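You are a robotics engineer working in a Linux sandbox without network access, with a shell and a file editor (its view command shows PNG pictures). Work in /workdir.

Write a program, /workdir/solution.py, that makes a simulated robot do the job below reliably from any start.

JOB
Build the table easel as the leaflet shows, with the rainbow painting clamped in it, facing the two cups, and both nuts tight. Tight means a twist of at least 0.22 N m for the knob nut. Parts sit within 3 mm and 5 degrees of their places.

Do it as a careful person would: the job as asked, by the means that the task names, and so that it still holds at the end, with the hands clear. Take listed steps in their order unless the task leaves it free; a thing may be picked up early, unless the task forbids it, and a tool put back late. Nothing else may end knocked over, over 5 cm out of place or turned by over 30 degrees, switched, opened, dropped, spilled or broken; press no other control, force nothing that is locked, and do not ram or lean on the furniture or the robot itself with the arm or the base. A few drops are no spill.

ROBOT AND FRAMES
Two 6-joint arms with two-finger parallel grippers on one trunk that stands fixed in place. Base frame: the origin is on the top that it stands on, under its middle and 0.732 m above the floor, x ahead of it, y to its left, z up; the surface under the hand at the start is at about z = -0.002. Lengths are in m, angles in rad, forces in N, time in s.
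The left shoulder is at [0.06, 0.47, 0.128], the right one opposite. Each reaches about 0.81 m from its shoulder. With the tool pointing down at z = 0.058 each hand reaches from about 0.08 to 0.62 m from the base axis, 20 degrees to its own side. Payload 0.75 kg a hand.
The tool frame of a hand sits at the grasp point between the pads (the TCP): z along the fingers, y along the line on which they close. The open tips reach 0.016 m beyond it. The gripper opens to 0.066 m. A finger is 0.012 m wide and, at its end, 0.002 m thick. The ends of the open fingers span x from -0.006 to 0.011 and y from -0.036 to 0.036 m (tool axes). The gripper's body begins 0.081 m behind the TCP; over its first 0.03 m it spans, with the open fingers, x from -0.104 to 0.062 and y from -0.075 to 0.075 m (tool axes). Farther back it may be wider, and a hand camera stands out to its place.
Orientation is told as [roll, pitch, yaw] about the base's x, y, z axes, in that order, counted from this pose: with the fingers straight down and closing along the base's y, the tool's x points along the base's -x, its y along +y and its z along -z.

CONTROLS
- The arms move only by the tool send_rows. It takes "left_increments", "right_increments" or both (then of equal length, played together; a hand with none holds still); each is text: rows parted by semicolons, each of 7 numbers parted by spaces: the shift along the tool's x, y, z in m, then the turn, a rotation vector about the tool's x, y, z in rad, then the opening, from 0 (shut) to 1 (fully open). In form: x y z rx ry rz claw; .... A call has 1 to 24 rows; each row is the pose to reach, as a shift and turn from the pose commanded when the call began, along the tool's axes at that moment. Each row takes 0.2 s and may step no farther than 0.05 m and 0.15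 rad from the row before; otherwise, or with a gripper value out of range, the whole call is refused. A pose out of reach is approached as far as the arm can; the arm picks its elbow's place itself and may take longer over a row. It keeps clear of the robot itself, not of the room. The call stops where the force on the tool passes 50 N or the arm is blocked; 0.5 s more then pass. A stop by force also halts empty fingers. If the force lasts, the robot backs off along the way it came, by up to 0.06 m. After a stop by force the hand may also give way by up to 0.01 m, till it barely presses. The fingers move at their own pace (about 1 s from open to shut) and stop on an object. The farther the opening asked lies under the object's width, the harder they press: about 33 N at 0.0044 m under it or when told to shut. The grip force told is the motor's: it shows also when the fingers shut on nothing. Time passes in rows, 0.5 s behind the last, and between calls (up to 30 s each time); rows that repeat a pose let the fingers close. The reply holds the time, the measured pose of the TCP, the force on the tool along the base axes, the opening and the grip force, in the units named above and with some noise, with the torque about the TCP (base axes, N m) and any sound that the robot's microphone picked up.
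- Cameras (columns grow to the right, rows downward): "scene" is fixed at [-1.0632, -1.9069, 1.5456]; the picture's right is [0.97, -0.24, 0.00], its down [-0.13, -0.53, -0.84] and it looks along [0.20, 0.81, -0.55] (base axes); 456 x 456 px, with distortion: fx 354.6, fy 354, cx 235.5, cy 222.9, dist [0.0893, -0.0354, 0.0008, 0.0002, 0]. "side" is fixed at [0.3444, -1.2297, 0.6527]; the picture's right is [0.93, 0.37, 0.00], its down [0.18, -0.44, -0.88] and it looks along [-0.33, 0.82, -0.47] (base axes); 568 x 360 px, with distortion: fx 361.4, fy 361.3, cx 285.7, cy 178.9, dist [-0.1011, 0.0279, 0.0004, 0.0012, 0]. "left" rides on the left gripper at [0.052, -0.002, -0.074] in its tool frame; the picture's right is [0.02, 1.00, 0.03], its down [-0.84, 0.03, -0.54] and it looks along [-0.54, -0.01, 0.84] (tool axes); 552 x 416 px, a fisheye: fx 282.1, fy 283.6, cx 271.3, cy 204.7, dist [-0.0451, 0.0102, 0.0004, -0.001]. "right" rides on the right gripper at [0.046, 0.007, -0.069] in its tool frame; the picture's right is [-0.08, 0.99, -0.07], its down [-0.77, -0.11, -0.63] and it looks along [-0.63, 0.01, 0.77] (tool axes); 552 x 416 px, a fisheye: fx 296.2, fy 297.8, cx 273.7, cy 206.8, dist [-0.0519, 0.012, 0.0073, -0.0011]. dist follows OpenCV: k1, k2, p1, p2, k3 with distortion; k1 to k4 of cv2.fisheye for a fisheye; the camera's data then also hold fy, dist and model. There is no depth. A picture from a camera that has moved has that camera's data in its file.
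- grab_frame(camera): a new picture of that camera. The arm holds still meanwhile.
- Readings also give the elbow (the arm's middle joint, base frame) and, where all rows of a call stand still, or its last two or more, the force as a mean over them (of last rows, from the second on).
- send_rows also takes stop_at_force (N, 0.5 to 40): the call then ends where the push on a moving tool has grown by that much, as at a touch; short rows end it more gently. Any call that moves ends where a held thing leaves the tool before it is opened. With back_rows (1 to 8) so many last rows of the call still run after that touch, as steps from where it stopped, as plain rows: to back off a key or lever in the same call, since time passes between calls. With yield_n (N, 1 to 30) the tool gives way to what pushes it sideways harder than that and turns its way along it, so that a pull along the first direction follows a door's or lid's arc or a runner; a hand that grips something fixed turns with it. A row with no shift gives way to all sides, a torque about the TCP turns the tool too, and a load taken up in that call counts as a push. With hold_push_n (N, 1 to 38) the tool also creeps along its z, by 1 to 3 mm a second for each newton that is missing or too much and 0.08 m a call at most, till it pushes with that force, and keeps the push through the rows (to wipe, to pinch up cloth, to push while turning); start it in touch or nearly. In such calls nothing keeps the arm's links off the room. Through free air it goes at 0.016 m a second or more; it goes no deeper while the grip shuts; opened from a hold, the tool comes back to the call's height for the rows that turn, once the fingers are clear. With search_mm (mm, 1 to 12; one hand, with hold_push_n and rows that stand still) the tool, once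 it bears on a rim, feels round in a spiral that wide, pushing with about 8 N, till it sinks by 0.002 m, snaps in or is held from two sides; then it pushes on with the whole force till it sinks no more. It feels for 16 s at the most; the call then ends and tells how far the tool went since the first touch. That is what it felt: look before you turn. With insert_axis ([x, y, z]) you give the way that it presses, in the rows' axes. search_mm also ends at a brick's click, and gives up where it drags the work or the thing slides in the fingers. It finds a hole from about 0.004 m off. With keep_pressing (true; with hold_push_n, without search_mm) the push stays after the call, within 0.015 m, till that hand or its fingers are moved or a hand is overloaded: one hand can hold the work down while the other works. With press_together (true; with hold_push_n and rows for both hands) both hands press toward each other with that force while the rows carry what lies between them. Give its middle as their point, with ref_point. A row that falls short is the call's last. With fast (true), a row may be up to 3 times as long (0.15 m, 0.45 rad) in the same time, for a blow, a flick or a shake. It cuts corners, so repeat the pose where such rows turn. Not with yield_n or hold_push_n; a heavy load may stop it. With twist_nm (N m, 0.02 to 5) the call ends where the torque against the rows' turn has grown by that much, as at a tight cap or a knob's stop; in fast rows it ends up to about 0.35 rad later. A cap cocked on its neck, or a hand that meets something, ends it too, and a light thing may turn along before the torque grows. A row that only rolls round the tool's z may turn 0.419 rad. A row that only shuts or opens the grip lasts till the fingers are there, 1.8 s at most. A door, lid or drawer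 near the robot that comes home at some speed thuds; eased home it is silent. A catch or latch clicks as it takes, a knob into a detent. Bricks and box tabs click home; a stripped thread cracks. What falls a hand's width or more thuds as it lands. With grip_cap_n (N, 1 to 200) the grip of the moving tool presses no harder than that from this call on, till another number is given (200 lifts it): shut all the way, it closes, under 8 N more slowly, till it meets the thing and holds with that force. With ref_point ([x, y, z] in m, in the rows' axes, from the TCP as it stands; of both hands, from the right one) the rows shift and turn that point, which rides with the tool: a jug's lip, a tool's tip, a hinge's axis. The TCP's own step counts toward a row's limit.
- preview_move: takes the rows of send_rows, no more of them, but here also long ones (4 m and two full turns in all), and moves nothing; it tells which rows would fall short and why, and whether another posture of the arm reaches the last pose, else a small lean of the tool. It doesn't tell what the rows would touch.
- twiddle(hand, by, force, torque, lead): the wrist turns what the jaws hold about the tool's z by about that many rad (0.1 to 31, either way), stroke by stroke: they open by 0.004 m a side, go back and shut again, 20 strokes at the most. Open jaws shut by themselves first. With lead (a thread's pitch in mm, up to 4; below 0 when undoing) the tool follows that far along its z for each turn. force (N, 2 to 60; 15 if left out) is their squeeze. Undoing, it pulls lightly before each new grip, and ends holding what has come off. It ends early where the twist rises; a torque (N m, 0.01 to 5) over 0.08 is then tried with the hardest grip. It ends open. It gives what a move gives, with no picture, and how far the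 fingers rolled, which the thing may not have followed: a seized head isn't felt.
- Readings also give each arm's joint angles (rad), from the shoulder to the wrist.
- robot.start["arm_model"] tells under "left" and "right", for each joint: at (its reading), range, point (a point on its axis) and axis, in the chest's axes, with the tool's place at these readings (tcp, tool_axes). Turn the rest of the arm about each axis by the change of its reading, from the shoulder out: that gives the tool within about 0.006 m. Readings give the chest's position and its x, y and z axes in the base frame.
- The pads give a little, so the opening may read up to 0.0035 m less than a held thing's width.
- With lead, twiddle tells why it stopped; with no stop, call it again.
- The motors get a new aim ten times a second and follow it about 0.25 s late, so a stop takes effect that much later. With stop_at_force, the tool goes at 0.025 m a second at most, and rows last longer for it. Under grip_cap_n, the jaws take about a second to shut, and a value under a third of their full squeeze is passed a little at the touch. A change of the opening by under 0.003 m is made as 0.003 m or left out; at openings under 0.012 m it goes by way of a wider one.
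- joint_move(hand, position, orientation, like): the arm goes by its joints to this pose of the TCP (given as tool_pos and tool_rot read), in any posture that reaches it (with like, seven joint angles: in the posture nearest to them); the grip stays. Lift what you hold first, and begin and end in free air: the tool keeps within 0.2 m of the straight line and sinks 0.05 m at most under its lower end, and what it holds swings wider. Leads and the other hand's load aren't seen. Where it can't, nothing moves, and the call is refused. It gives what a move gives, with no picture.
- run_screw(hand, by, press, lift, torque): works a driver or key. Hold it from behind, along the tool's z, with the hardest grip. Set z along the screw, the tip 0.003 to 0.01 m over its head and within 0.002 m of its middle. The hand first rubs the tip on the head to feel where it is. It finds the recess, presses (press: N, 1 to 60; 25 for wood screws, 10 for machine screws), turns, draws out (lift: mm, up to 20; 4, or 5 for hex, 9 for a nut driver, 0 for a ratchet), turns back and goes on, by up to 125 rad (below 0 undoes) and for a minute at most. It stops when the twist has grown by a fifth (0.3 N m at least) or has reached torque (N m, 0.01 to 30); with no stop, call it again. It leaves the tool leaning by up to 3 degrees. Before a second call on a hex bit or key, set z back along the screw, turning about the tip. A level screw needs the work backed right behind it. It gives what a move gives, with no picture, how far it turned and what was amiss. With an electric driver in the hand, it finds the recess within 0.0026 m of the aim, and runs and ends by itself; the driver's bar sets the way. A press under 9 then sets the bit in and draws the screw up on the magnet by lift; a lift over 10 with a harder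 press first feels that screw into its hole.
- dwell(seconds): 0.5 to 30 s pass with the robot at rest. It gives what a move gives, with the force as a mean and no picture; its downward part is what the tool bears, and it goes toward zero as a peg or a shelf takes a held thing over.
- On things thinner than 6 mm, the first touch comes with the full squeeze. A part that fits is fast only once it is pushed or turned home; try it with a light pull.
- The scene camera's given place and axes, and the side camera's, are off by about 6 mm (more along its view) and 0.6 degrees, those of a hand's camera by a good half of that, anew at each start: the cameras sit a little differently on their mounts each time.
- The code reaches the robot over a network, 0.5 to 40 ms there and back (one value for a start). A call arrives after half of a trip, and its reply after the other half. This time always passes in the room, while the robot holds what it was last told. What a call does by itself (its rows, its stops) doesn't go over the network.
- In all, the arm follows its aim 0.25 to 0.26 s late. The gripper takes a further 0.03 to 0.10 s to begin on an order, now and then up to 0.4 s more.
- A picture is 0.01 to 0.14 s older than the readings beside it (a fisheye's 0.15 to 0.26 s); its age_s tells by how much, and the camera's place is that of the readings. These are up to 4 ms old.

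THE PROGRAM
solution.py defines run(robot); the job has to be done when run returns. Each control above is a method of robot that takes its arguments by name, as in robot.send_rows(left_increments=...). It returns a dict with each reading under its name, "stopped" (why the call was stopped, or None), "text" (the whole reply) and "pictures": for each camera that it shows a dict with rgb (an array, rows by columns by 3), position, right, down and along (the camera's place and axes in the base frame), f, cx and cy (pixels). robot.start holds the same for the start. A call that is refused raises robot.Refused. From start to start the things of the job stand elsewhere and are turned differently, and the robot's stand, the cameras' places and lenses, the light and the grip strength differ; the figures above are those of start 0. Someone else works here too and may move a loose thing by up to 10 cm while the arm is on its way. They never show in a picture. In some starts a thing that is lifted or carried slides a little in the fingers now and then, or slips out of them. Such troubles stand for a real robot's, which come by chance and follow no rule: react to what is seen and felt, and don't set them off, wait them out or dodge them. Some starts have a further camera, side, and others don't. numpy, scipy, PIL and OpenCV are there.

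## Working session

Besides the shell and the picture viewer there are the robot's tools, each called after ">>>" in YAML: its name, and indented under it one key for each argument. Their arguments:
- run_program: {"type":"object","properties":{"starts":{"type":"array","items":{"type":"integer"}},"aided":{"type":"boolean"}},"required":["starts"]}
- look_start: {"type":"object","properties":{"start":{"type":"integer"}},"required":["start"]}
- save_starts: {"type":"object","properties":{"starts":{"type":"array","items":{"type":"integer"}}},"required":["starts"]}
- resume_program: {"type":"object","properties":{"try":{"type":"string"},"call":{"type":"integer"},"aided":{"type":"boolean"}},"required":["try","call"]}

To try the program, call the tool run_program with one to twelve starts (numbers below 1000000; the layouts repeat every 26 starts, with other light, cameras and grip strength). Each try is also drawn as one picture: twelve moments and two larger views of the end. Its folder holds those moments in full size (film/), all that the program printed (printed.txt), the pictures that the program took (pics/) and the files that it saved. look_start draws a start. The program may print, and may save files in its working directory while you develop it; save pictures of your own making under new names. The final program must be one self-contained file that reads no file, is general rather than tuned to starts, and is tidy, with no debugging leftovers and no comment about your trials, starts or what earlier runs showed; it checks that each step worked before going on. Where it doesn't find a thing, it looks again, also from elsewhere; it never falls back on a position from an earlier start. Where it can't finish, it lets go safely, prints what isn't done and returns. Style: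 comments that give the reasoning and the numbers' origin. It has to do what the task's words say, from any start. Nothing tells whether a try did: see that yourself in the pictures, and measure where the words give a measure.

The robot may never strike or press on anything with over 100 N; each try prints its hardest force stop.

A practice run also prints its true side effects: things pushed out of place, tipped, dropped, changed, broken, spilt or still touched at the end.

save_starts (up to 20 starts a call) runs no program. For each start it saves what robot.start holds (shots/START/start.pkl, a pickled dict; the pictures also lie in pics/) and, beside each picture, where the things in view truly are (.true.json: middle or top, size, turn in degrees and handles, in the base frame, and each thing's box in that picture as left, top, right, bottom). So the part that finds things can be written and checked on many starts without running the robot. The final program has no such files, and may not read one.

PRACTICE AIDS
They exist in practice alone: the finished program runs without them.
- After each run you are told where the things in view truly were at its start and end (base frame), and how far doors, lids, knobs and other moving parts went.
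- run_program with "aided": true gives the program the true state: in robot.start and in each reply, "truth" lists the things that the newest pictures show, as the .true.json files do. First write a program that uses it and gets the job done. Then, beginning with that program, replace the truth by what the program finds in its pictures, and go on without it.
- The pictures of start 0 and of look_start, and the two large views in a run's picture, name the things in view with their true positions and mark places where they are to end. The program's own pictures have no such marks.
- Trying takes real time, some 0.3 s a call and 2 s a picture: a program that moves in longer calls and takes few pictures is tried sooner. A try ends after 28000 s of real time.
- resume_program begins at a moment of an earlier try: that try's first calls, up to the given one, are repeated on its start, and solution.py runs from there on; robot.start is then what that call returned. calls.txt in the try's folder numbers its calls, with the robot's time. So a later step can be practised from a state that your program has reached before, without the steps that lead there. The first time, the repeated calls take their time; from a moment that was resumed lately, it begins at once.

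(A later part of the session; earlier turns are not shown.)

```bash
cd /workdir && cat src/e_belief.py src/g_find.py
```

```text
# ----------------------------------------------------------------------------
# What is known: one Kalman filter over the arms' errors, the kit's size and all poses.
# Its frame is the base frame, levelled and lowered so that z = 0 is the table's top.
# ----------------------------------------------------------------------------

class Belief:
    def __init__(self):
        self.cov, self.members = np.zeros((0, 0)), []
        self.stand = Numbers(self, [0, 0, 6 * MM, 0.002, 0.002, 0])     # "up to about 1 cm higher or lower"
        self.growth = Numbers(self, [0.045])                            # sizes differ "by some percent"
        self.things, self.fixed = [], []

    @property
    def size(self):
        return 1 + self.growth.value[0]

    def enrol(self, member, n):
        member.index = len(self.cov) + np.arange(n)
        self.cov = np.pad(self.cov, (0, n))
        self.members.append(member)

    def loosen(self, member, cov, keep=1.0):
        """Add doubt about a member; with keep = 0 all that was known of it goes first."""
        self.cov[:, member.index] *= keep
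        self.cov[member.index] *= np.reshape(keep, (-1, 1))
        self.cov[np.ix_(member.index, member.index)] += cov

    def row(self, *terms):
        """A Jacobian over the whole state from (member, block) pairs."""
        J = np.zeros((len(terms[0][1]), len(self.cov)))
        for member, block in terms:
            J[:, member.index] += block
        return J

    def learn(self, A, information, pull):
        """Kalman update by a measurement of A x, given in information form."""
        across = self.cov @ A.T
        gain = across @ np.linalg.inv(np.eye(len(A)) + information @ A @ across)
        self.cov = self.cov - gain @ information @ across.T
        self.cov = (self.cov + self.cov.T) / 2
        step = gain @ pull
        for member in self.members:
            member.correct(step[member.index])

    def save(self):
        return self.cov.copy(), [dict(vars(member)) for member in self.members]

    def restore(self, saved):
        self.cov = saved[0].copy()
        for member, state in zip(self.members, saved[1]):
            vars(member).update(state)

    def bodies(self, but=()):
        return self.fixed + [thing.body for thing in self.things if thing.known and thing not in but]


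class Numbers:
    def __init__(self, belief, sigma):
        self.sigma, self.value = np.array(sigma, float), np.zeros(len(sigma))
        belief.enrol(self, len(sigma))
        belief.loosen(self, np.diag(self.sigma ** 2))

    def correct(self, step):
        self.value = self.value + step

    @property
    def T(self):
        return small(self.value)


def small(step):
    return pose(rot(step[3:6]), step[:3])


class Thing:
    """A rigid thing. Its pose is kept against its parent: the table (None), a hand or a seat."""

    def __init__(self, belief, name, shape, growth=None):
        self.belief, self.name, self.shape = belief, name, shape
        self.growth = growth or belief.growth
        self.parent, self.value, self.known = None, np.eye(4), False
        belief.enrol(self, 6)
        belief.things.append(self)

    def correct(self, step):
        self.value = self.value @ small(step)

    @property
    def T(self):
        return self.value if self.parent is None else self.parent.T @ self.value

    @property
    def body(self):
        return Body(self.shape, self.T, 1 + self.growth.value[0])

    def jacobian(self):
        J = self.belief.row((self, twists(self.T)))
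        return J if self.parent is None else J + self.parent.jacobian()

    def put(self, T, cov, parent=None):
        """Start afresh at this pose; cov is in the thing's own axes."""
        self.parent, self.known = parent, True
        self.value = T if parent is None else inv(parent.T) @ T
        self.belief.loosen(self, cov, keep=0)

    def relabel(self, same):
        """Count the thing's axes anew, after a turn that leaves it the same."""
        cov, J = self.belief.cov, twists(inv(same))
        cov[self.index] = J @ cov[self.index]
        cov[:, self.index] = cov[:, self.index] @ J.T
        self.value = self.value @ same

    def level(self, T=None):
        """A frame at the thing's middle with the table's axes, told in the thing's own."""
        return pose((self.T if T is None else T)[:3, :3].T, self.shape.middle)

    def may_have_moved(self, mm, degrees):
        """A loose thing slides on the table, a held one between the pads; a fitted one may shift any way."""
        if self.parent is None:
            doubt = spread((mm, mm, 0), (0, 0, degrees), self.level())
        elif isinstance(self.parent, ArmModel):
            doubt = spread((mm, 0, mm), (degrees / 6, degrees, degrees / 10), inv(self.value) @ shift(*PAD))
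        else:
            doubt = spread(mm / 2, degrees / 2, self.level())
        self.belief.loosen(self, doubt)


class ArmModel:
    """Where an arm truly is, given what its motors read."""

    def __init__(self, belief, start, side):
        self.belief, self.side = belief, side
        self.kin = Kinematics(start["arm_model"][side], np.array(start["chest position"]))
        # Most of the "2 to 6 degrees" is a steady offset of each joint, largest at the wrist.
        self.offset = Numbers(belief, [0.025, 0.02, 0.02, 0.06, 0.04, 0.07])
        self.sag = Numbers(belief, [0, 0.02, 0.03, 0.03, 0.03, 0])       # rad per m of lever under gravity
        self.foot = Numbers(belief, [1.5 * MM] * 3 + [0.004, 0.004, 0])
        self.bracket = Numbers(belief, [3 * MM] * 3 + [0.004] * 3)
        self.drift = Numbers(belief, [0.001] * 3 + [0.002] * 3)          # the rest; it changes with posture
        self.tick = Numbers(belief, [0.0006] * 6)                        # readings come in steps of 0.0015 rad
        self.q = self.drift.q = self.kin.from_reading(start[side + "_joint angles"])
        self.width = start[side + "_width"]
        camera = start["pictures"][side]
        axes = Rotation.from_matrix(np.column_stack([camera["right"], camera["down"], camera["along"]]))
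        read = pose(from_rpy(start[side + "_tool_rot"]), start[side + "_tool_pos"])
        self.told_mount = inv(read) @ pose(axes.as_matrix(), camera["position"])

    @property
    def mount(self):
        return self.told_mount @ self.bracket.T

    @property
    def root(self):
        shoulder = shift(*self.kin.shoulder)
        return self.belief.stand.T @ shoulder @ self.foot.T @ inv(shoulder)

    def levers(self, q):
        """Each joint's lever to a weight in the hand."""
        J = self.kin.joint_twists(q)
        return -J[2] - np.cross(J[3:].T, apply(self.kin.forward(q), -0.1 * Z))[:, 2]

    def error(self, q):
        return self.offset.value + self.sag.value * self.levers(q) + self.drift.value + self.tick.value

    def true_pose(self, q):
        return self.root @ self.kin.forward(q + self.error(q))

    @property
    def T(self):
        return self.true_pose(self.q)

    @property
    def posture(self):
        return self.q + self.error(self.q)

    def postures(self, T):
        """True joint angles for true poses, and their margin to the limits."""
        return self.kin.solve(inv(self.root) @ T)

    def jacobian(self, q=None):
        q = self.q if q is None else q
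        J = self.kin.joint_twists(q + self.error(q))
        return self.belief.row((self.belief.stand, np.eye(6)), (self.foot, twists(shift(*self.kin.shoulder))),
                               (self.offset, J), (self.sag, J * self.levers(q)), (self.drift, J), (self.tick, J))

    def assume(self, q):
        """Forget as much of the passing errors as going to this reading changes."""
        for numbers, keep in ((self.tick, 1.0 * (abs(q - self.drift.q) < 5e-4)),
                              (self.drift, math.exp(-norm(q - self.drift.q) / 0.7))):
            numbers.value = numbers.value * keep
            self.belief.loosen(numbers, np.diag((1 - keep ** 2) * numbers.sigma ** 2), keep)
        self.drift.q = q

    def hand_balls(self, width):
        finger = FINGER_BALLS + [0, width / 2, 0, 0]
        camera = np.r_[apply(self.mount, -0.009 * Z), 0.013]
        return np.vstack([finger, finger * [1, -1, 1, 1], HAND_BALLS, camera])

    def balls(self, postures, width):
        """The whole arm as balls: centres for each true posture, and radii."""
        T, elbow, wrist, _ = self.kin.chain(np.atleast_2d(postures))
        hand = self.hand_balls(width)
        along = np.linspace(0, 0.9, 8)[:, None]
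        centres = [hand[:, :3] @ T[:, :3, :3].transpose(0, 2, 1) + T[:, None, :3, 3]]
        centres += [elbow[:, None] + along * (end - elbow)[:, None] for end in (wrist, self.kin.shoulder)]
        return apply(self.root, np.concatenate(centres, 1)), np.r_[hand[:, 3], [0.038] * 8, [0.06] * 8]


# ----------------------------------------------------------------------------
# Finding things on the table
# ----------------------------------------------------------------------------

class Rest:
    """A way for a shape to lie: which of its axes is up, and the mm between it and the table.

    rough says how unsure that is (mm of height, degrees of tilt); turns is how often its outline
    repeats in a full turn (0: it is round).
    """

    def __init__(self, shape, up=Z, lift=0, rough=(0.3, 0.3), turns=1):
        self.shape, self.rough, self.turns = shape, rough, turns
        self.R = frame(up, X if abs(up[0]) < 0.9 else Z).T
        self.lift = lift * MM - ((shape.corners - shape.middle) @ self.R[2]).min()
        # Its edges as seen from straight above: place, inward direction and material.
        tops = shape.faces @ self.R[2] > 0.05
        k = np.flatnonzero(tops.sum(1) == 1)
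        inward = -unit(shape.faces[k, tops[k].argmin(1)] @ self.R.T * [1, 1, 0])
        to = shape.points[k] + 0.6 * MM * inward @ self.R - 99 * self.R[2]
        depth, stuff, _, _ = shape.cast(99 * self.R[2], unit(to))
        shown = abs(depth - np.linalg.norm(to, axis=1)) < 4 * MM
        points, inward = (shape.points[k][shown] - shape.middle) @ self.R.T, inward[shown]
        J = np.c_[inward[:, :2], np.cross(points, inward)[:, 2] / shape.radius]
        share = np.sqrt(np.einsum("ni,ij,nj->n", J, np.linalg.inv(J.T @ J + np.eye(3)), J))
        k = np.searchsorted(np.cumsum(share) / share.sum(), (np.arange(48) + 0.5) / 48)
        self.points, self.stuff, self.ways = points[k], stuff[shown][k], np.arctan2(inward[k, 1], inward[k, 0])

    def at(self, xy, yaw, size):
        R = rot(yaw * Z) @ self.R
        return pose(R, np.r_[xy, self.lift * size] - R @ self.shape.middle * size)

    def put(self, thing, T, mm, degrees):
        doubt = (mm, mm, self.rough[0]), (self.rough[1], self.rough[1], degrees if self.turns else 0.1)
        thing.put(T, spread(*doubt, thing.level(T)))


class Chart:
    """Pictures laid over a grid on the table. What lies at the chosen height adds up; the rest smears out."""

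    def __init__(self, pictures, low, high, cell=2.5 * MM):
        self.pictures, self.cell, self.layers = pictures, cell, {}
        self.grid = np.moveaxis(np.mgrid[low[0]:high[0]:cell, low[1]:high[1]:cell], 0, -1).astype(np.float32)

    def views(self, height, slant=2.1):
        """For each picture: its pixel for each cell, the cells it shows from near enough, and their distance."""
        points = np.dstack([self.grid, np.full(self.grid.shape[:2], height)])
        for picture in self.pictures:
            pixels = picture.locate().project(points)
            far = np.linalg.norm(points - picture.eye, axis=2)
            shown = far < np.minimum(picture.sight()[picture.cell(pixels)], slant * (picture.eye[2] - height))
            yield picture, pixels, shown, far[shown]

    def read(self, layer, points):
        """A layer's values under points; its rim goes on beyond the grid."""
        cells = np.clip((points[..., :2] - self.grid[0, 0]) / self.cell + 0.5, 0, np.array(layer.shape) - 1).astype(int)
        return layer[cells[..., 0], cells[..., 1]]

    def edges(self, stuff, height):
        """For 12 directions, 0 to 1 in each cell: is there an edge with the material on that side?"""
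        if (stuff, height) not in self.layers:
            weights = np.ones(self.grid.shape[:2], np.float32)
            total = np.array([0.15 * weights] * 12)
            for picture, pixels, shown, far in self.views(height):
                along_x, along_y = [g[shown] for g in np.gradient(pixels, axis=(0, 1))]
                cells, weight = picture.cell(pixels[shown]), far ** -3
                weights[shown] += weight
                for i, angle in enumerate(np.arange(12) * math.pi / 6):
                    tangent = math.cos(angle) * along_y - math.sin(angle) * along_x
                    way = np.round(np.arctan2(tangent[:, 0], -tangent[:, 1]) * 6 / math.pi).astype(int) % 12
                    off = picture.edge_distance(stuff)[(way, *cells)] * far / (4 * picture.focal[0] * 1.2 * self.cell)
                    total[i][shown] += weight / (1 + off ** 2)
            self.layers[stuff, height] = total / weights
        return self.layers[stuff, height]

    def candidates(self, rest, size, most):
        """The poses at which a resting shape's outline fits best, with their scores."""
        heights = np.round((rest.points[:, 2] + rest.lift) * size / (4 * MM)) * 4 * MM
        pad, (rows, columns) = int(rest.shape.radius * size / self.cell) + 1, self.grid.shape[:2]
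        layers = {key: np.pad(self.edges(*key), ((0, 0), (pad, pad), (pad, pad))) for key in sorted(set(zip(rest.stuff, heights)))}
        yaws = np.arange(0, 2 * math.pi / rest.turns, min(0.2, 2.2 / pad)) if rest.turns else [0]
        peaks = []
        for yaw in yaws:
            score = np.zeros((rows, columns), np.float32)
            places = np.round(rest.points @ rot(yaw * Z).T * size / self.cell).astype(int) + pad
            ways = np.round((rest.ways + yaw) * 6 / math.pi).astype(int) % 12
            for (i, j, _), way, *key in zip(places, ways, rest.stuff, heights):
                score += layers[tuple(key)][way, i:i + rows, j:j + columns]
            top = np.flatnonzero(score >= cv2.dilate(score, np.ones((9, 9))))
            peaks += [(score.flat[k] / len(ways), self.grid.reshape(-1, 2)[k], yaw)
                      for k in top[np.argsort(-score.flat[top])[:most]]]
        chosen = []
        for score, xy, yaw in sorted(peaks, key=lambda peak: -peak[0]):
            if len(chosen) < most and all(norm(xy - p) > 10 * self.cell or abs(wrap(yaw - a)) > 0.7 for _, p, a in chosen):
                chosen.append((score, xy, yaw))
        return [(score, rest, rest.at(xy, yaw, size)) for score, xy, yaw in chosen]


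def prominence(picture, body):
    """How much of a body a picture shows, and how large."""
    points = body.world(body.shape.points[::len(body.shape.points) // 40])
    return picture.locate().shows(points).mean() ** 2 / norm(body.middle - picture.eye)


def examine(thing, pictures, most=4):
    """Fit a thing in the pictures that show it best and learn from them. Tells, from 0 to 1, how well it fits."""
    found = total = 0.0
    for picture in sorted(pictures, key=lambda p: -prominence(p, thing.body))[:most]:
        fit = Fit(picture, thing)
        if fit.count >= 12:
            found, total = found + fit.count * fit.quality * fit.colour_match(), total + fit.count
            if found < 0.3 * total:
                break
            if fit.quality > 0.55:
                fit.accept()
    return found / (total + 8)


def choose(thing, candidates, pictures, mm=4, least=0.5):
    """Try the candidate poses in turn and keep the best, if it fits well enough."""
    belief = thing.belief
    before, best = belief.save(), (least, None)
    for score, rest, T in candidates:
        points = Body(thing.shape, T, belief.size).world(thing.shape.points[::5])
        if all((body.distance(points) < 0).mean() < 0.15 for body in belief.bodies(but=[thing])):
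            rest.put(thing, T, mm, min(8, mm * MM / thing.shape.radius / DEG))
            quality = examine(thing, pictures)
            LOG(thing.name, "cand", round(float(score), 2), (apply(T, thing.shape.middle) * 1e3).round(), round(heading(T[:3, :3] @ rest.R[0]) / DEG), round(quality, 2), level=2)
            if quality > best[0]:
                best = quality, belief.save()
            belief.restore(before)
    if best[1]:
        belief.restore(best[1])
    return best[0] if best[1] else 0


BENCH = (-0.05, -0.75), (0.76, 0.72)      # the part of the table that the hands can get at


def find_leaflets(pictures):
    """Leaflets are as pale as the room, so they are found by their pattern: drawings with white between them."""
    chart, layers = Chart(pictures, (0.1, -1.2), (1.1, 1.2), 8 * MM), []
    for height in DRAWING_HEIGHTS:
        total, count = np.zeros((2, *chart.grid.shape[:2]))
        for picture, pixels, shown, _ in chart.views(height, slant=6):
            total[shown] += picture.ink()[picture.cell(pixels[shown])] - 0.5
            count += shown
        layers.append(cv2.GaussianBlur(total / (count + 0.3), (0, 0), 0.8))

    def score(guesses):
        x, y, yaw, size = guesses.T[..., None]
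        total = 0
        for layer, height in zip(layers, DRAWING_HEIGHTS):
            u, v = size * np.add.outer([0, -0.043, 0.043], DRAWING_COLUMNS)[:, None], size * height * math.tan(30 * DEG)
            ink = chart.read(layer, np.stack([x + u * np.cos(yaw) - v * np.sin(yaw), y + u * np.sin(yaw) + v * np.cos(yaw)], -1))
            total += (ink[0] - ink[1:].max(0)).mean(1) / len(layers)
        return total

    random, found = np.random.default_rng(0), []
    low, high = np.array([0.3, -1, -130 * DEG, 0.9]), np.array([0.85, 1, -50 * DEG, 1.1])     # facing the robot
    everywhere = random.uniform(low, high, (150000, 4))
    everywhere = everywhere[np.argsort(-score(everywhere))]
    while len(everywhere):
        best = seek(lambda guesses: -score(guesses.clip(low, high)), everywhere[:100], (0.015, 0.015, 0.06, 0.03), random).clip(low, high)
        LOG("leaflet", score(best[None]), best)
        if score(best[None])[0] < 0.35:
            break
        x, y, yaw, size = best
        found.append(Body(LEAFLET, shift(x, y) @ turn(yaw * Z), size))
        everywhere = everywhere[abs(everywhere[:, 1] - y) > 0.42]
    return found


class Ground:
    """Where the table is bare, leaving the kit's parts aside: not under a board, a stand or a neighbour's things."""

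    def __init__(self):
        self.chart = Chart([], *BENCH, 5 * MM)
        self.votes = np.zeros(self.chart.grid.shape[:2])
        self.room = self.clutter = self.votes + 1

    def update(self, pictures, bodies):
        self.chart.pictures = pictures
        points = np.dstack([self.chart.grid, 0 * self.votes])
        for picture, pixels, shown, far in self.chart.views(0):
            light, rg, gb = [tone[picture.cell(pixels[shown])] for tone in picture.tones()]
            bare = (light > -0.45) & (abs(rg) < 0.13) & (abs(rg + gb) < 0.17)
            open_view = cast(bodies, picture.eye, unit(points[shown] - picture.eye))[4] < 0
            # A board hides some bare table from each side, so one sight of the table outweighs two of a board.
            self.votes[shown] += open_view * np.where(bare, 2.5, -1) / far ** 2
        bare = self.votes > 0
        for body in bodies:
            if body.shape is not LEAFLET and abs(body.world(body.shape.corners)[:, 2].min()) < 2 * MM:
                bare |= (body.distance(points + 2 * MM * Z) < np.where(self.votes == 0, 25 * MM, 4 * MM))
        speck = np.ones((3, 3))
        taken = ndimage.binary_closing(ndimage.binary_opening(~bare, speck), speck, 2)
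        self.room = ndimage.distance_transform_edt(~taken) * self.chart.cell
        self.clutter = ndimage.distance_transform_edt(~(taken & (self.votes < 0))) * self.chart.cell

    def room_at(self, points):
        """Distance to the next spot that isn't known to be bare."""
        return self.chart.read(self.room, points)

    def clutter_at(self, points):
        """Distance to the next spot that is known not to be bare."""
        return self.chart.read(self.clutter, points)
```

```bash
cd /workdir && cat src/f_vision.py; cat tools/hooks.py exp/j1.py tools/off.py tools/lq tools/res
```

```text
# ----------------------------------------------------------------------------
# Pictures, and fitting a shape's edges to them
# ----------------------------------------------------------------------------

def sample(image, pixels):
    flat = pixels.reshape(-1, pixels.shape[-2], 2).astype(np.float32)
    values = cv2.remap(image, flat, None, cv2.INTER_LINEAR, borderMode=cv2.BORDER_REPLICATE)
    return values.reshape(pixels.shape[:-1] + image.shape[2:])


def ramp(value, zero, one):
    return np.clip((value - zero) / (one - zero), 0, 1)


# The materials by brightness, red over green and green over blue (see Picture.tones). The ramps end at
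# the extremes measured on lit and shaded faces, and begin about half way to the nearest other material.
LOOKS = {
    WOOD: lambda light, rg, gb: ramp(rg + gb, 0.12, 0.24) * ramp(rg, 0.55, 0.45) * ramp(light, -1.1, -0.75),
    BROWN: lambda light, rg, gb: ramp(rg, 0.04, 0.11) * ramp(rg, 0.5, 0.38) * ramp(light, -0.2, -0.4),
    RED: lambda light, rg, gb: ramp(rg, 0.3, 0.5),
    BLACK: lambda light, rg, gb: ramp(light, -0.35, -0.6) * ramp(abs(rg), 0.2, 0.1) * ramp(gb, 0.25, 0.12),
    STEEL: lambda light, rg, gb: ramp(abs(rg), 0.2, 0.1) * ramp(abs(gb + 0.04), 0.28, 0.17),
    YELLOW: lambda light, rg, gb: ramp(gb, 0.25, 0.42),
    BLUE: lambda light, rg, gb: ramp(np.minimum(gb, rg + gb), -0.2, -0.35),
    MIRROR: lambda light, rg, gb: ramp(abs(rg - 0.07), 0.25, 0.17) * ramp(abs(gb - 0.07), 0.38, 0.28),
    PALE: lambda light, rg, gb: ramp(abs(rg), 0.16, 0.08) * ramp(abs(gb), 0.3, 0.18) * ramp(light, -1.0, -0.7),
}
RIM = 1.03      # rad from the lens's axis; beyond it the corners are black


class Picture:
    """One frame of a hand's fisheye camera."""

    def __init__(self, data, arm, other_balls):
        self.arm, self.q, self.width, self.other_balls = arm, arm.q, arm.width, other_balls
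        self.rgb = np.asarray(data["rgb"], np.float32)
        self.focal, self.centre = np.array([data["f"], data["fy"]]), np.array([data["cx"], data["cy"]])
        self.bend = np.r_[np.asarray(data["dist"])[::-1], 1]
        self.limit = np.array(self.rgb.shape[1::-1]) - 1

    def locate(self):
        """Bring the camera's pose up to date with all that has been learnt."""
        self.pose = self.arm.true_pose(self.q) @ self.arm.mount
        self.eye = self.pose[:3, 3]
        return self

    def lens(self, points):
        """Pixels of points given in the camera's axes."""
        off = np.maximum(np.hypot(points[..., 0], points[..., 1]), 1e-9)
        angle = np.minimum(np.arctan2(off, points[..., 2]), 1.5)
        return self.centre + self.focal * points[..., :2] * (angle * np.polyval(self.bend, angle ** 2) / off)[..., None]

    def project(self, points):
        return self.lens(apply(inv(self.pose), points))

    def rays(self, pixels):
        flat = (pixels - self.centre) / self.focal
        angle = bent = np.maximum(np.linalg.norm(flat, axis=-1), 1e-9)
        for _ in range(5):
            angle = bent / np.polyval(self.bend, angle ** 2)
        return np.c_[flat * (np.sin(angle) / bent)[:, None], np.cos(angle)] @ self.pose[:3, :3].T

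    def cell(self, pixels):
        whole = np.clip(pixels + 0.5, 0, self.limit).astype(int)
        return whole[..., 1], whole[..., 0]

    @lru_cache(24)
    def sight(self):
        """How far each pixel sees before the robot itself, or the lens's rim, is in the way."""
        depth = np.zeros(self.rgb.shape[:2], np.float32)
        cv2.circle(depth, self.centre.astype(int), int(RIM * self.focal[0]), 9, -1)
        depth[:3] = depth[-3:] = depth[:, :3] = depth[:, -3:] = 0
        centres, radii = self.other_balls
        far = np.linalg.norm(centres - self.eye, axis=1)
        arm = np.full_like(depth, 9)
        for i in np.argsort(-far):
            size = self.focal[0] * math.asin(min(1, radii[i] / far[i]))
            cv2.circle(arm, self.project(centres[i]).astype(int), int(1.1 * size + 3), far[i] - radii[i], -1)
        steps = np.linspace(0, len(FINGER) - 1, 13)
        z, *sides = [np.interp(steps, np.arange(len(FINGER)), column) for column in FINGER.T]
        for sign in (-1, 1):
            rings = np.stack([np.c_[x, sign * (y + self.width / 2), z] for x in sides[:2] for y in sides[2:]], 1)
            pixels = self.lens(apply(inv(self.arm.mount), rings)).astype(np.int32)
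            for i in range(len(steps) - 1):
                hull = cv2.convexHull(pixels[i:i + 2].reshape(-1, 2))
                cv2.fillConvexPoly(arm, hull, 0)
                cv2.polylines(arm, [hull], True, 0, 8)
        return np.minimum(depth, arm)

    def shows(self, points):
        return np.linalg.norm(points - self.eye, axis=-1) < self.sight()[self.cell(self.project(points))]

    @lru_cache(24)
    def tones(self):
        """Logs of brightness, red over green and green over blue, each against the bare table."""
        logs = np.log(cv2.GaussianBlur(self.rgb, (0, 0), 0.8) + 6) - self.arm.tint
        light = logs.max(2)
        light -= np.percentile(light[self.sight() > 1], 75) if (self.sight() > 1).any() else 0
        return light, logs[..., 0] - logs[..., 1], logs[..., 1] - logs[..., 2]

    @lru_cache(24)
    def likeness(self, stuff):
        """0 to 1 for each pixel: could it show this material?"""
        return LOOKS[stuff](*self.tones()).astype(np.float32)

    @lru_cache(24)
    def ink(self):
        """0 to 1 for each pixel: is it darker or more coloured than the white round it?"""
        white = np.log(cv2.GaussianBlur(self.rgb.min(2), (0, 0), 1.2) + 6)
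        return ramp(cv2.morphologyEx(white, cv2.MORPH_CLOSE, np.ones((61, 61))) - white, 0.12, 0.35)

    @lru_cache(24)
    def edges(self):
        """Thinned edge pixels, and the direction across each."""
        smooth = cv2.GaussianBlur(16 * np.sqrt(self.rgb), (0, 0), 0.9)
        gx, gy = cv2.Sobel(smooth, -1, 1, 0), cv2.Sobel(smooth, -1, 0, 1)
        across = 0.5 * np.arctan2(2 * (gx * gy).sum(2), (gx * gx - gy * gy).sum(2))
        size = np.sqrt((gx * gx + gy * gy).sum(2))
        thin = cv2.Canny(*[(size * f(across)).astype(np.int16) for f in (np.cos, np.sin)], 22, 40, L2gradient=True)
        return thin > 0, across

    @lru_cache(24)
    def edge_distance(self, stuff):
        """For 12 directions: how far is the next edge that has this material on that side?"""
        thin, across = self.edges()
        pixels = np.argwhere(thin & (self.sight() > 0))[:, ::-1]
        across, maps = across[self.cell(pixels)], []
        for angle in np.arange(12) * math.pi / 6:
            beside = self.likeness(stuff)[self.cell(pixels + 2.2 * np.array([math.cos(angle), math.sin(angle)]))]
            blank = np.ones(thin.shape, np.uint8)
            blank[self.cell(pixels[(abs(np.cos(across - angle)) > 0.88) & (beside > 0.3)])] = 0
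            maps.append((4 * np.minimum(cv2.distanceTransform(blank, cv2.DIST_L2, 3), 63)).astype(np.uint8))
        return np.array(maps)      # in quarter pixels


class Outline:
    """Points on those edges of a body that a picture should show."""

    def __init__(self, picture, body, others):
        self.picture, shape = picture, body.shape
        facing = (shape.faces * (body.local(picture.eye) - shape.points)[:, None]).sum(2) > 0
        crease = facing.all(1) & ((shape.faces[:, 0] * shape.faces[:, 1]).sum(1) < 0.6)
        k = np.flatnonzero((facing.sum(1) == 1) | crease)
        k = k[picture.shows(body.world(shape.points[k]))]
        cells = (picture.project(body.world(shape.points[k])) / 3).astype(int)     # one point in 3 pixels
        k = k[np.unique(cells @ [2000, 2] + crease[k], return_index=True)[1]]
        self.points, self.along, self.side = shape.points[k], shape.along[k], np.ones(len(k))
        self.place(body)
        to = body.world(self.points) - picture.eye
        far = np.linalg.norm(to, axis=1)
        rays = [unit(to)] + [picture.rays(self.pixels + step * self.normals) for step in (1.8, -1.8)]
        depth, stuff, normal, sunk, which = [a.reshape(3, len(k), *a.shape[1:])
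                                             for a in cast([body] + others, picture.eye, np.vstack(rays))]
        # Each normal is made to point at the body's own outer face. A crease counts only if both faces show.
        miss = abs(np.minimum(depth[1:], 9) - far)
        own = np.einsum("snk,nfk->snf", normal[1:], shape.faces[k] @ body.T[:3, :3].T).max(2) > 0.5
        own = (which[1:] == 0) & (own | (miss < 0.02 * far) & ~crease[k])
        miss = np.where(own, miss + sunk[1:] - 0.01 * crease[k] * normal[1:, :, 2], 9)
        inner = miss.argmin(0)
        keep = (depth[0] > far - 0.4 * MM) & np.where(crease[k], own.all(0), own.any(0))
        self.stuff = stuff[1 + inner, np.arange(len(k))][keep]
        # With the same material on both sides, or a mirror on one, an edge may be too faint to find. The table is pale.
        stuff[stuff == NOTHING] = PALE
        self.faint = ((stuff[1] == stuff[2]) & (sunk[1] == sunk[2]))[keep] | (self.stuff == MIRROR)
        self.points, self.along, self.side = self.points[keep], self.along[keep], (1 - 2 * inner)[keep]
        self.place(body)

    def place(self, body):
        """Pixels, normals, and how a shift, turn or growth of the body moves each point along its normal."""
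        view = inv(self.picture.pose) @ body.T
        points = self.points * body.size
        self.pixels = self.picture.lens(apply(view, points))
        slope = np.stack([self.picture.lens(apply(view, points + 1e-5 * e)) - self.pixels for e in np.eye(3)], 2) / 1e-5
        self.tangents = unit(np.einsum("nij,nj->ni", slope, self.along))
        self.normals = self.tangents[:, ::-1] * [-1, 1] * self.side[:, None]
        pull = np.einsum("ni,nij->nj", self.normals, slope)
        self.J = np.c_[pull, np.cross(points, pull), (pull * self.points).sum(1)]

    def worth(self, root):
        """Each point's share in fixing the pose, so that a rail's ends and holes count as much as its sides."""
        J = self.J @ root * np.where(self.faint, 0.4, 1)[:, None]
        share = np.sqrt(np.einsum("ni,ij,nj->n", J, np.linalg.inv(J.T @ J + 4 * np.eye(7)), J)) + 1e-9
        return share / share.sum()

    def search(self, reach):
        """Offset to the likeliest edge along each normal, and a weight from 0 to 1."""
        steps = np.arange(-reach - 2, reach + 2.01, 0.5)
        line = self.pixels[:, None] + self.normals[:, None] * steps[:, None]
        profile = np.mean([sample(self.picture.rgb, line + a * self.tangents[:, None]) for a in (-1, 0, 1)], 0)
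        slope = 2 * np.linalg.norm(ndimage.gaussian_filter1d(profile, 1.3, axis=1, order=1), axis=2)
        fits = np.zeros(slope.shape)
        for stuff in set(self.stuff):
            some = self.stuff == stuff
            fits[some] = sample(self.picture.likeness(stuff), line[some] + 2 * self.normals[some, None])
        contrast = slope * np.sqrt(150 / (profile.max(2) + 10))
        weight = contrast ** 2 / (contrast ** 2 + 14 ** 2) * (0.15 + 0.85 * fits)
        peak = (slope[:, 1:-1] > slope[:, 2:]) & (slope[:, 1:-1] >= slope[:, :-2])
        score = peak * (weight * contrast ** 0.3 * np.exp(-0.5 * (steps / reach) ** 2))[:, 1:-1]
        i, j = np.arange(len(score)), score.argmax(1) + 1
        before, at, after = slope[i, j - 1], slope[i, j], slope[i, j + 1]
        offset = steps[j] + 0.25 * (before - after) / np.minimum(before - 2 * at + after, -1e-6)
        # Blur acts on light, not on its coded value, so edges seem 0.2 pixels off toward their dark side.
        offset += 0.2 * np.sign((profile[i, j + 1] - profile[i, j - 1]).sum(1))
        return np.where(peak.any(1), offset, 0), weight[i, j] * peak.any(1)


class Fit:
    """The pose and size of a thing that explain a picture best, given how unsure both are.

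    quality is the share of its outline that was found, from 0 to 1; count is the number of edge points.
    """

    def __init__(self, picture, thing):
        picture.arm.assume(picture.q)
        self.picture, self.thing, belief = picture.locate(), thing, thing.belief
        arm, self.start, self.others = picture.arm, thing.body, belief.bodies(but=[thing])
        camera = arm.jacobian(picture.q) + belief.row((arm.bracket, twists(picture.pose)))
        self.A = np.vstack([twists(inv(thing.T)) @ (thing.jacobian() - camera), belief.row((thing.growth, [[1.0]]))])
        # Errors of the shapes and the lens are common to all points of a fit and don't average out.
        self.floor = np.pad(spread(0.12, 0.1, shift(*thing.shape.middle)), (0, 1)) + np.diag([0] * 6 + [0.002 ** 2])
        self.root = np.linalg.cholesky(self.A @ belief.cov @ self.A.T + self.floor)
        self.quality, self.x = 0.0, np.zeros(7)       # x: the change of pose, in standard deviations
        outline = Outline(picture, self.start, self.others)
        self.count = len(outline.points)
        if self.count >= 12:
            doubt = np.percentile(np.linalg.norm(outline.J @ self.root, axis=1), 85)
            if doubt > 1.2:
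                self.sweep(outline, doubt)
            self.refine()

    def body(self):
        step = self.root @ self.x
        return Body(self.start.shape, self.start.T @ small(step), self.start.size + step[6])

    def sweep(self, outline, doubt):
        """Random search: keep the best poses, scatter ever more closely about them."""
        random = np.random.default_rng(0)
        k = np.searchsorted(np.cumsum(outline.worth(self.root)), (np.arange(100) + 0.5) / 100)
        view = inv(self.picture.pose) @ self.start.T
        J = outline.J[k] @ self.root
        n = int(np.clip(150 * doubt, 300, 3000))
        guesses = random.normal(size=(n, 7)) * 1.4 * np.linspace(0, 1, n)[:, None] ** 0.4
        for blur in np.geomspace(np.clip(doubt / 2.5, 1.5, 8), 1.2, 3 if doubt < 4 else 6):
            steps = guesses @ self.root.T
            R = (view[:3, :3] @ rots(steps[:, 3:6])).transpose(0, 2, 1)
            points = outline.points[k] @ R * (self.start.size + steps[:, 6, None, None]) + apply(view, steps[:, None, :3])
            pixels = self.picture.lens(points)
            tangents = (self.picture.lens(points + 1e-4 * outline.along[k] @ R) - pixels) * outline.side[k, None]
            ways = np.round(np.arctan2(tangents[..., 0], -tangents[..., 1]) * 6 / math.pi).astype(int) % 12
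            rows, columns = self.picture.cell(pixels)
            far = np.zeros(ways.shape)
            for stuff in set(outline.stuff[k]):
                some = outline.stuff[k] == stuff
                far[:, some] = self.picture.edge_distance(stuff)[ways[:, some], rows[:, some], columns[:, some]] / 4
            found = np.where(self.picture.sight()[rows, columns] > 0, 1 / (1 + (far / blur) ** 2), 0.3)
            best = guesses[np.argsort(0.004 * (guesses ** 2).sum(1) - found.mean(1))[:20]]
            scatter = np.linalg.cholesky(np.linalg.inv(4 * np.eye(7) + J.T @ J / (len(k) * (0.45 * blur) ** 2)))
            guesses = np.vstack([best, np.repeat(best, 20, 0) + random.normal(size=(400, 7)) @ scatter.T])
        self.x = best[0]

    def refine(self):
        for reach in (4, 3, 2.5, 1.5):
            if reach in (4, 2.5):
                outline = Outline(self.picture, self.body(), self.others)
            outline.place(self.body())
            self.count = len(outline.points)
            if self.count < 12:
                return
            offset, seen = outline.search(reach)
            J = outline.J @ self.root
            target = offset + J @ self.x
            for _ in range(4):
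                # Edges scatter by about 0.4 pixels, but neighbours err alike: count each as 0.8.
                weight = seen * np.where(outline.faint, 0.3, 1) / (1 + (3 * (target - J @ self.x) / reach) ** 2) / 0.8 ** 2
                self.x = np.linalg.solve(J.T * weight @ J + np.eye(7), J.T * weight @ target)
        self.information, self.pull = outline.J.T * weight @ outline.J, outline.J.T * weight @ target
        found = ramp(seen, 0.1, 0.35) * ramp(abs(target - J @ self.x), 1.5, 0.7)
        worth = outline.worth(np.diag([0.01] * 3 + [0.1] * 3 + [0])) * np.where(outline.faint, 0.3 + 0.7 * found, 1)
        self.quality, self.outline = float(found @ worth / worth.sum()), outline

    def colour_match(self):
        """The share of the thing's visible faces that look like their material."""
        picture, pixels = self.picture, self.outline.pixels
        random = np.random.default_rng(0)
        a, b = pixels[random.integers(len(pixels), size=(2, 300))]
        pixels = a + random.random((300, 1)) * (b - a)
        depth, stuff, normal, sunk, which = cast([self.body()] + self.others, picture.eye, picture.rays(pixels))
        shown = (which == 0) & ~sunk & (depth < picture.sight()[picture.cell(pixels)])
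        weight = shown * np.maximum(normal[:, 2], 0.25)      # side faces may lie in deep shade
        alike = sum(picture.likeness(s)[picture.cell(pixels)] @ (weight * (stuff == s)) for s in set(stuff[shown]))
        return (alike + 0.5) / (weight.sum() + 0.5)

    def accept(self):
        damp = np.linalg.inv(np.eye(7) + self.information @ self.floor)
        self.thing.belief.learn(self.A, damp @ self.information, damp @ self.pull)


def learn_camera(arm, pictures):
    """Take the table's colour, and the camera's place against the fingers, from pictures with the hand open."""
    picture, belief = pictures[0].locate(), arm.belief
    grey = np.median([p.rgb.mean(2) for p in pictures], 0).astype(np.float32)
    share = np.linspace(0.12, 0.88, 14)[:, None, None]
    ends = np.concatenate([(FINGER_EDGES[:, ::sign] + picture.width / 2 * Y) * [1, sign, 1] for sign in (1, -1)])
    points = (ends[:, 0] + share * (ends[:, 1] - ends[:, 0])).reshape(-1, 3)
    along = np.tile(unit(ends[:, 1] - ends[:, 0]), (len(share), 1))

    def pixels(x, ahead=0.0):
        return picture.lens(apply(inv(arm.mount @ small(x)), points + ahead * along))

    x = np.zeros(6)
    for reach in (36, 24, 14, 8, 4, 3):
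        normals = unit(pixels(x, 1e-4) - pixels(x))[:, ::-1] * [-1, 1]
        steps = np.arange(-reach, reach + 0.01, 0.25)
        profile = sample(grey, pixels(x)[:, None] + normals[:, None] * steps[:, None])
        J = np.column_stack([((pixels(x + 1e-5 * e) - pixels(x)) * normals).sum(1) / 1e-5 for e in np.eye(6)])
        target = steps[ndimage.gaussian_filter1d(profile, 4, axis=1, order=1).argmax(1)] + J @ x
        for _ in range(5):
            weight = 1 / (1 + (6 * (target - J @ x) / reach) ** 2) / 2.0 ** 2
            x = np.linalg.solve(J.T * weight @ J + np.diag(arm.bracket.sigma ** -2), J.T * weight @ target)
    belief.learn(belief.row((arm.bracket, np.eye(6))), J.T * weight @ J, J.T * weight @ target)

    # The bare table is most of what is seen looking down.
    grid = np.mgrid[0:picture.limit[0]:6, 0:picture.limit[1]:6].reshape(2, -1).T
    below = [p.rgb[p.cell(grid)][(p.locate().rays(grid)[:, 2] < -0.7) & (p.sight()[p.cell(grid)] > 1)] for p in pictures]
    logs = np.log(np.vstack(below) + 6)
    logs = logs[logs.min(1) > np.median(logs.min(1))]
    arm.tint = np.median(logs - logs.mean(1, keepdims=True), 0)
# ---- development hooks (not part of the final program)
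import resource,pickle,os,sys,time,traceback,io
np.set_printoptions(precision=2,suppress=True,linewidth=200)
DEV=dict(calls=0,pic=0,t0=time.time(),log=None,truth={},pending=None,clock=0)
def LOG(*a,level=1):
    if DEV['log'] is None: DEV['log']=open('log.txt','w')
    print('%d|%4d'%(level,DEV['calls']),*a,file=DEV['log'],flush=True)
    if level==0: print(*a)
class Proxy:
    def __init__(s,r): s.r=r;s.start=r.start;s.Refused=r.Refused
    def __getattr__(s,n):
        def f(**k):
            DEV['calls']+=1;o=getattr(s.r,n)(**k);DEV['reply']=o if 'left_width' in o else DEV.get('reply');DEV['clock']=o.get('clock',DEV['clock'])
            if n=='grab_frame': DEV['truth']=o.get('truth') or []
            elif n!='preview_move':
                x=[l for l in o['text'].split('\n') if 'joints allow' not in l and not l.startswith(('left_','right_','chest','clock','truth')) and l.strip()]
                if x: LOG('SAID',n,x,o['stopped'])
            return o
        return f
def _globals():
    G={id(v):k for k,v in globals().items() if isinstance(v,Shape)};G.update({id(v):'KINDS[%r]'%k for k,v in KINDS.items()});return G
def snapshot(obj,path):
    G=_globals()
    class P(pickle.Pickler):
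        def persistent_id(s,o):
            if isinstance(o,Proxy): return 'DEV["robot"]'
            if isinstance(o,type) and globals().get(o.__name__) is o: return o.__name__
            return G.get(id(o))
    P(open(path,'wb')).dump(obj)
def unsnap(path):
    class U(pickle.Unpickler):
        def persistent_load(s,k): return eval(k)
    return U(open(path,'rb')).load()
def flush_pic():
    """Save the last picture with the state after it was used."""
    if DEV['pending']:
        n,p,tr=DEV['pending'];DEV['pending']=None;job=DEV['job'];rgb,g=p.rgb,job.ground
        p.rgb,job.ground=rgb.astype(np.uint8),None
        snapshot((p,job,tr),'st/p%03d.pkl'%n);p.rgb,job.ground=rgb,g
_pic,_call=Arm.picture,Arm.call
def picture(s):
    flush_pic();p=_pic(s);DEV['pic']+=1;LOG('PIC',DEV['pic'],s.side);DEV['pending']=(DEV['pic'],p,DEV['truth']);return p
def call(s,*a,**k): flush_pic();return _call(s,*a,**k)
Arm.picture,Arm.call=picture,call
def mark(name):
    job=DEV['job'];flush_pic();job.ground.chart.pictures=[]
    snapshot((job,DEV['calls'],DEV['pic']),'st/c%04d.pkl'%DEV['calls']);LOG('MARK',name,'real',round(time.time()-DEV['t0']),'cpu',round(time.process_time()),'clock',DEV['clock'],'rss',resource.getrusage(0).ru_maxrss//1024)
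def begin(robot):
    os.makedirs('st',exist_ok=True);DEV['robot']=Proxy(robot);DEV['reply']=robot.start
    if RESUME and robot.start.get('clock',1)>0: DEV['job'],DEV['calls'],DEV['pic']=unsnap(RESUME)
    else: DEV['job']=Job(DEV['robot'])
    return DEV['job']
RESUME=None
MARK=mark
NAMES={'base':'easel base','peg':'ledge peg','painting':'rainbow painting','nut':'knob nut','cup':'steel cup'}
def TRUE(seat):
    """True offset (easel axes, mm) of the seat's part from its place, and its tilt, where the truth shows it."""
    for t in DEV['truth']:
        if t['name']=='easel base': DEV['base']=t
    b=DEV.get('base');c=[t for t in DEV['truth'] if t['name']==NAMES.get(seat.kind.name,seat.kind.name)]
    if not b or not c: return ''
    s=b['size'][0]/.2;R=rot(b['yaw']*DEG*Z);o=[((np.array(t['centre'])-b['centre'])@R+BASE.middle*s-apply(seat.local,seat.kind.shape.middle)*s)*1e3 for t in c]
    k=np.argmin([norm(v) for v in o]);return 'TRUE %s tilt %s'%(o[k].round(1),c[k].get('tilt'))
def run(robot):
    job=begin(robot)
    try:
        job.work();mark('end');print([n for n,_ in job.plan][:1],DEV['calls'])
    except Exception: LOG(traceback.format_exc()[-500:],level=0)
    flush_pic()
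"""Offline access to dev runs: from off import *; job=ck('016_start9',151); show('016_start9',[43,44])"""
import sys,glob,os;sys.path.insert(0,'/workdir/tools')
exec(open('/workdir/tools/dev.py').read())
class Fake:
    Refused=Exception
    def preview_move(s,**k): return {'text':''}
DEV={'robot':Fake()}
def rundir(r): return sorted(glob.glob(f'/workdir/runs/{r}*'))[-1]
def unsnap(path):
    class U(pickle.Unpickler):
        def persistent_load(s,k): return eval(k)
    return U(open(path,'rb')).load()
def ck(r,n=None): return unsnap(f'{rundir(r)}/st/c{n:04d}.pkl' if n else sorted(glob.glob(rundir(r)+'/st/c*'))[-1])[0]
def pic(r,n):
    p,job,tr=unsnap(f'{rundir(r)}/st/p{n:03d}.pkl');p.rgb=p.rgb.astype(np.float32)
    if glob.glob(rundir(r)+'/st/c*'): job.ground=ck(r).ground
    return p,job,tr
def show(r,ns,cols=2,f=1.5,raw=False,crop=None):
    ims=[]
    for n in ns:
        p,job,tr=pic(r,n)
        im=cv2.resize(p.rgb.astype(np.uint8),None,fx=f,fy=f,interpolation=cv2.INTER_CUBIC) if raw else overlay(p,job.belief,f,mask=False)
        if crop: im=im[::-1,::-1][int(crop[1]*f):int(crop[3]*f),int(crop[0]*f):int(crop[2]*f)][::-1,::-1]
        ims.append(im)
    sheet(ims,min(cols,len(ims)),labels=list(ns))
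if __name__=='__main__':
    a=sys.argv;show(a[1],eval('list(%s)'%a[2]) if 'range' in a[2] else [int(x) for x in a[2].split(',')],**eval('dict(%s)'%(a[3] if len(a)>3 else '')))
#!/bin/bash
# lq RUN from to [level] : compact log without pictures/settles
/workdir/tools/lg "$@" | grep -vE "PIC|settle|insert miss|MARK" | sed -E 's/([0-9]\.[0-9]{2})[0-9]+/\1/g; s/  +/ /g' | cut -c1-160
#!/bin/bash
# res RUN CALL [exp] : build a dev program that resumes from that checkpoint
d=$(ls -d /workdir/runs/$1* | tail -1)
printf "RESUME='%s/st/c%04d.pkl'\n" $d $2 > /workdir/tmp/resume.py
python3 /workdir/tools/build.py dev /workdir/tools/hooks.py /workdir/tmp/resume.py ${3:-/workdir/exp/j1.py}
```

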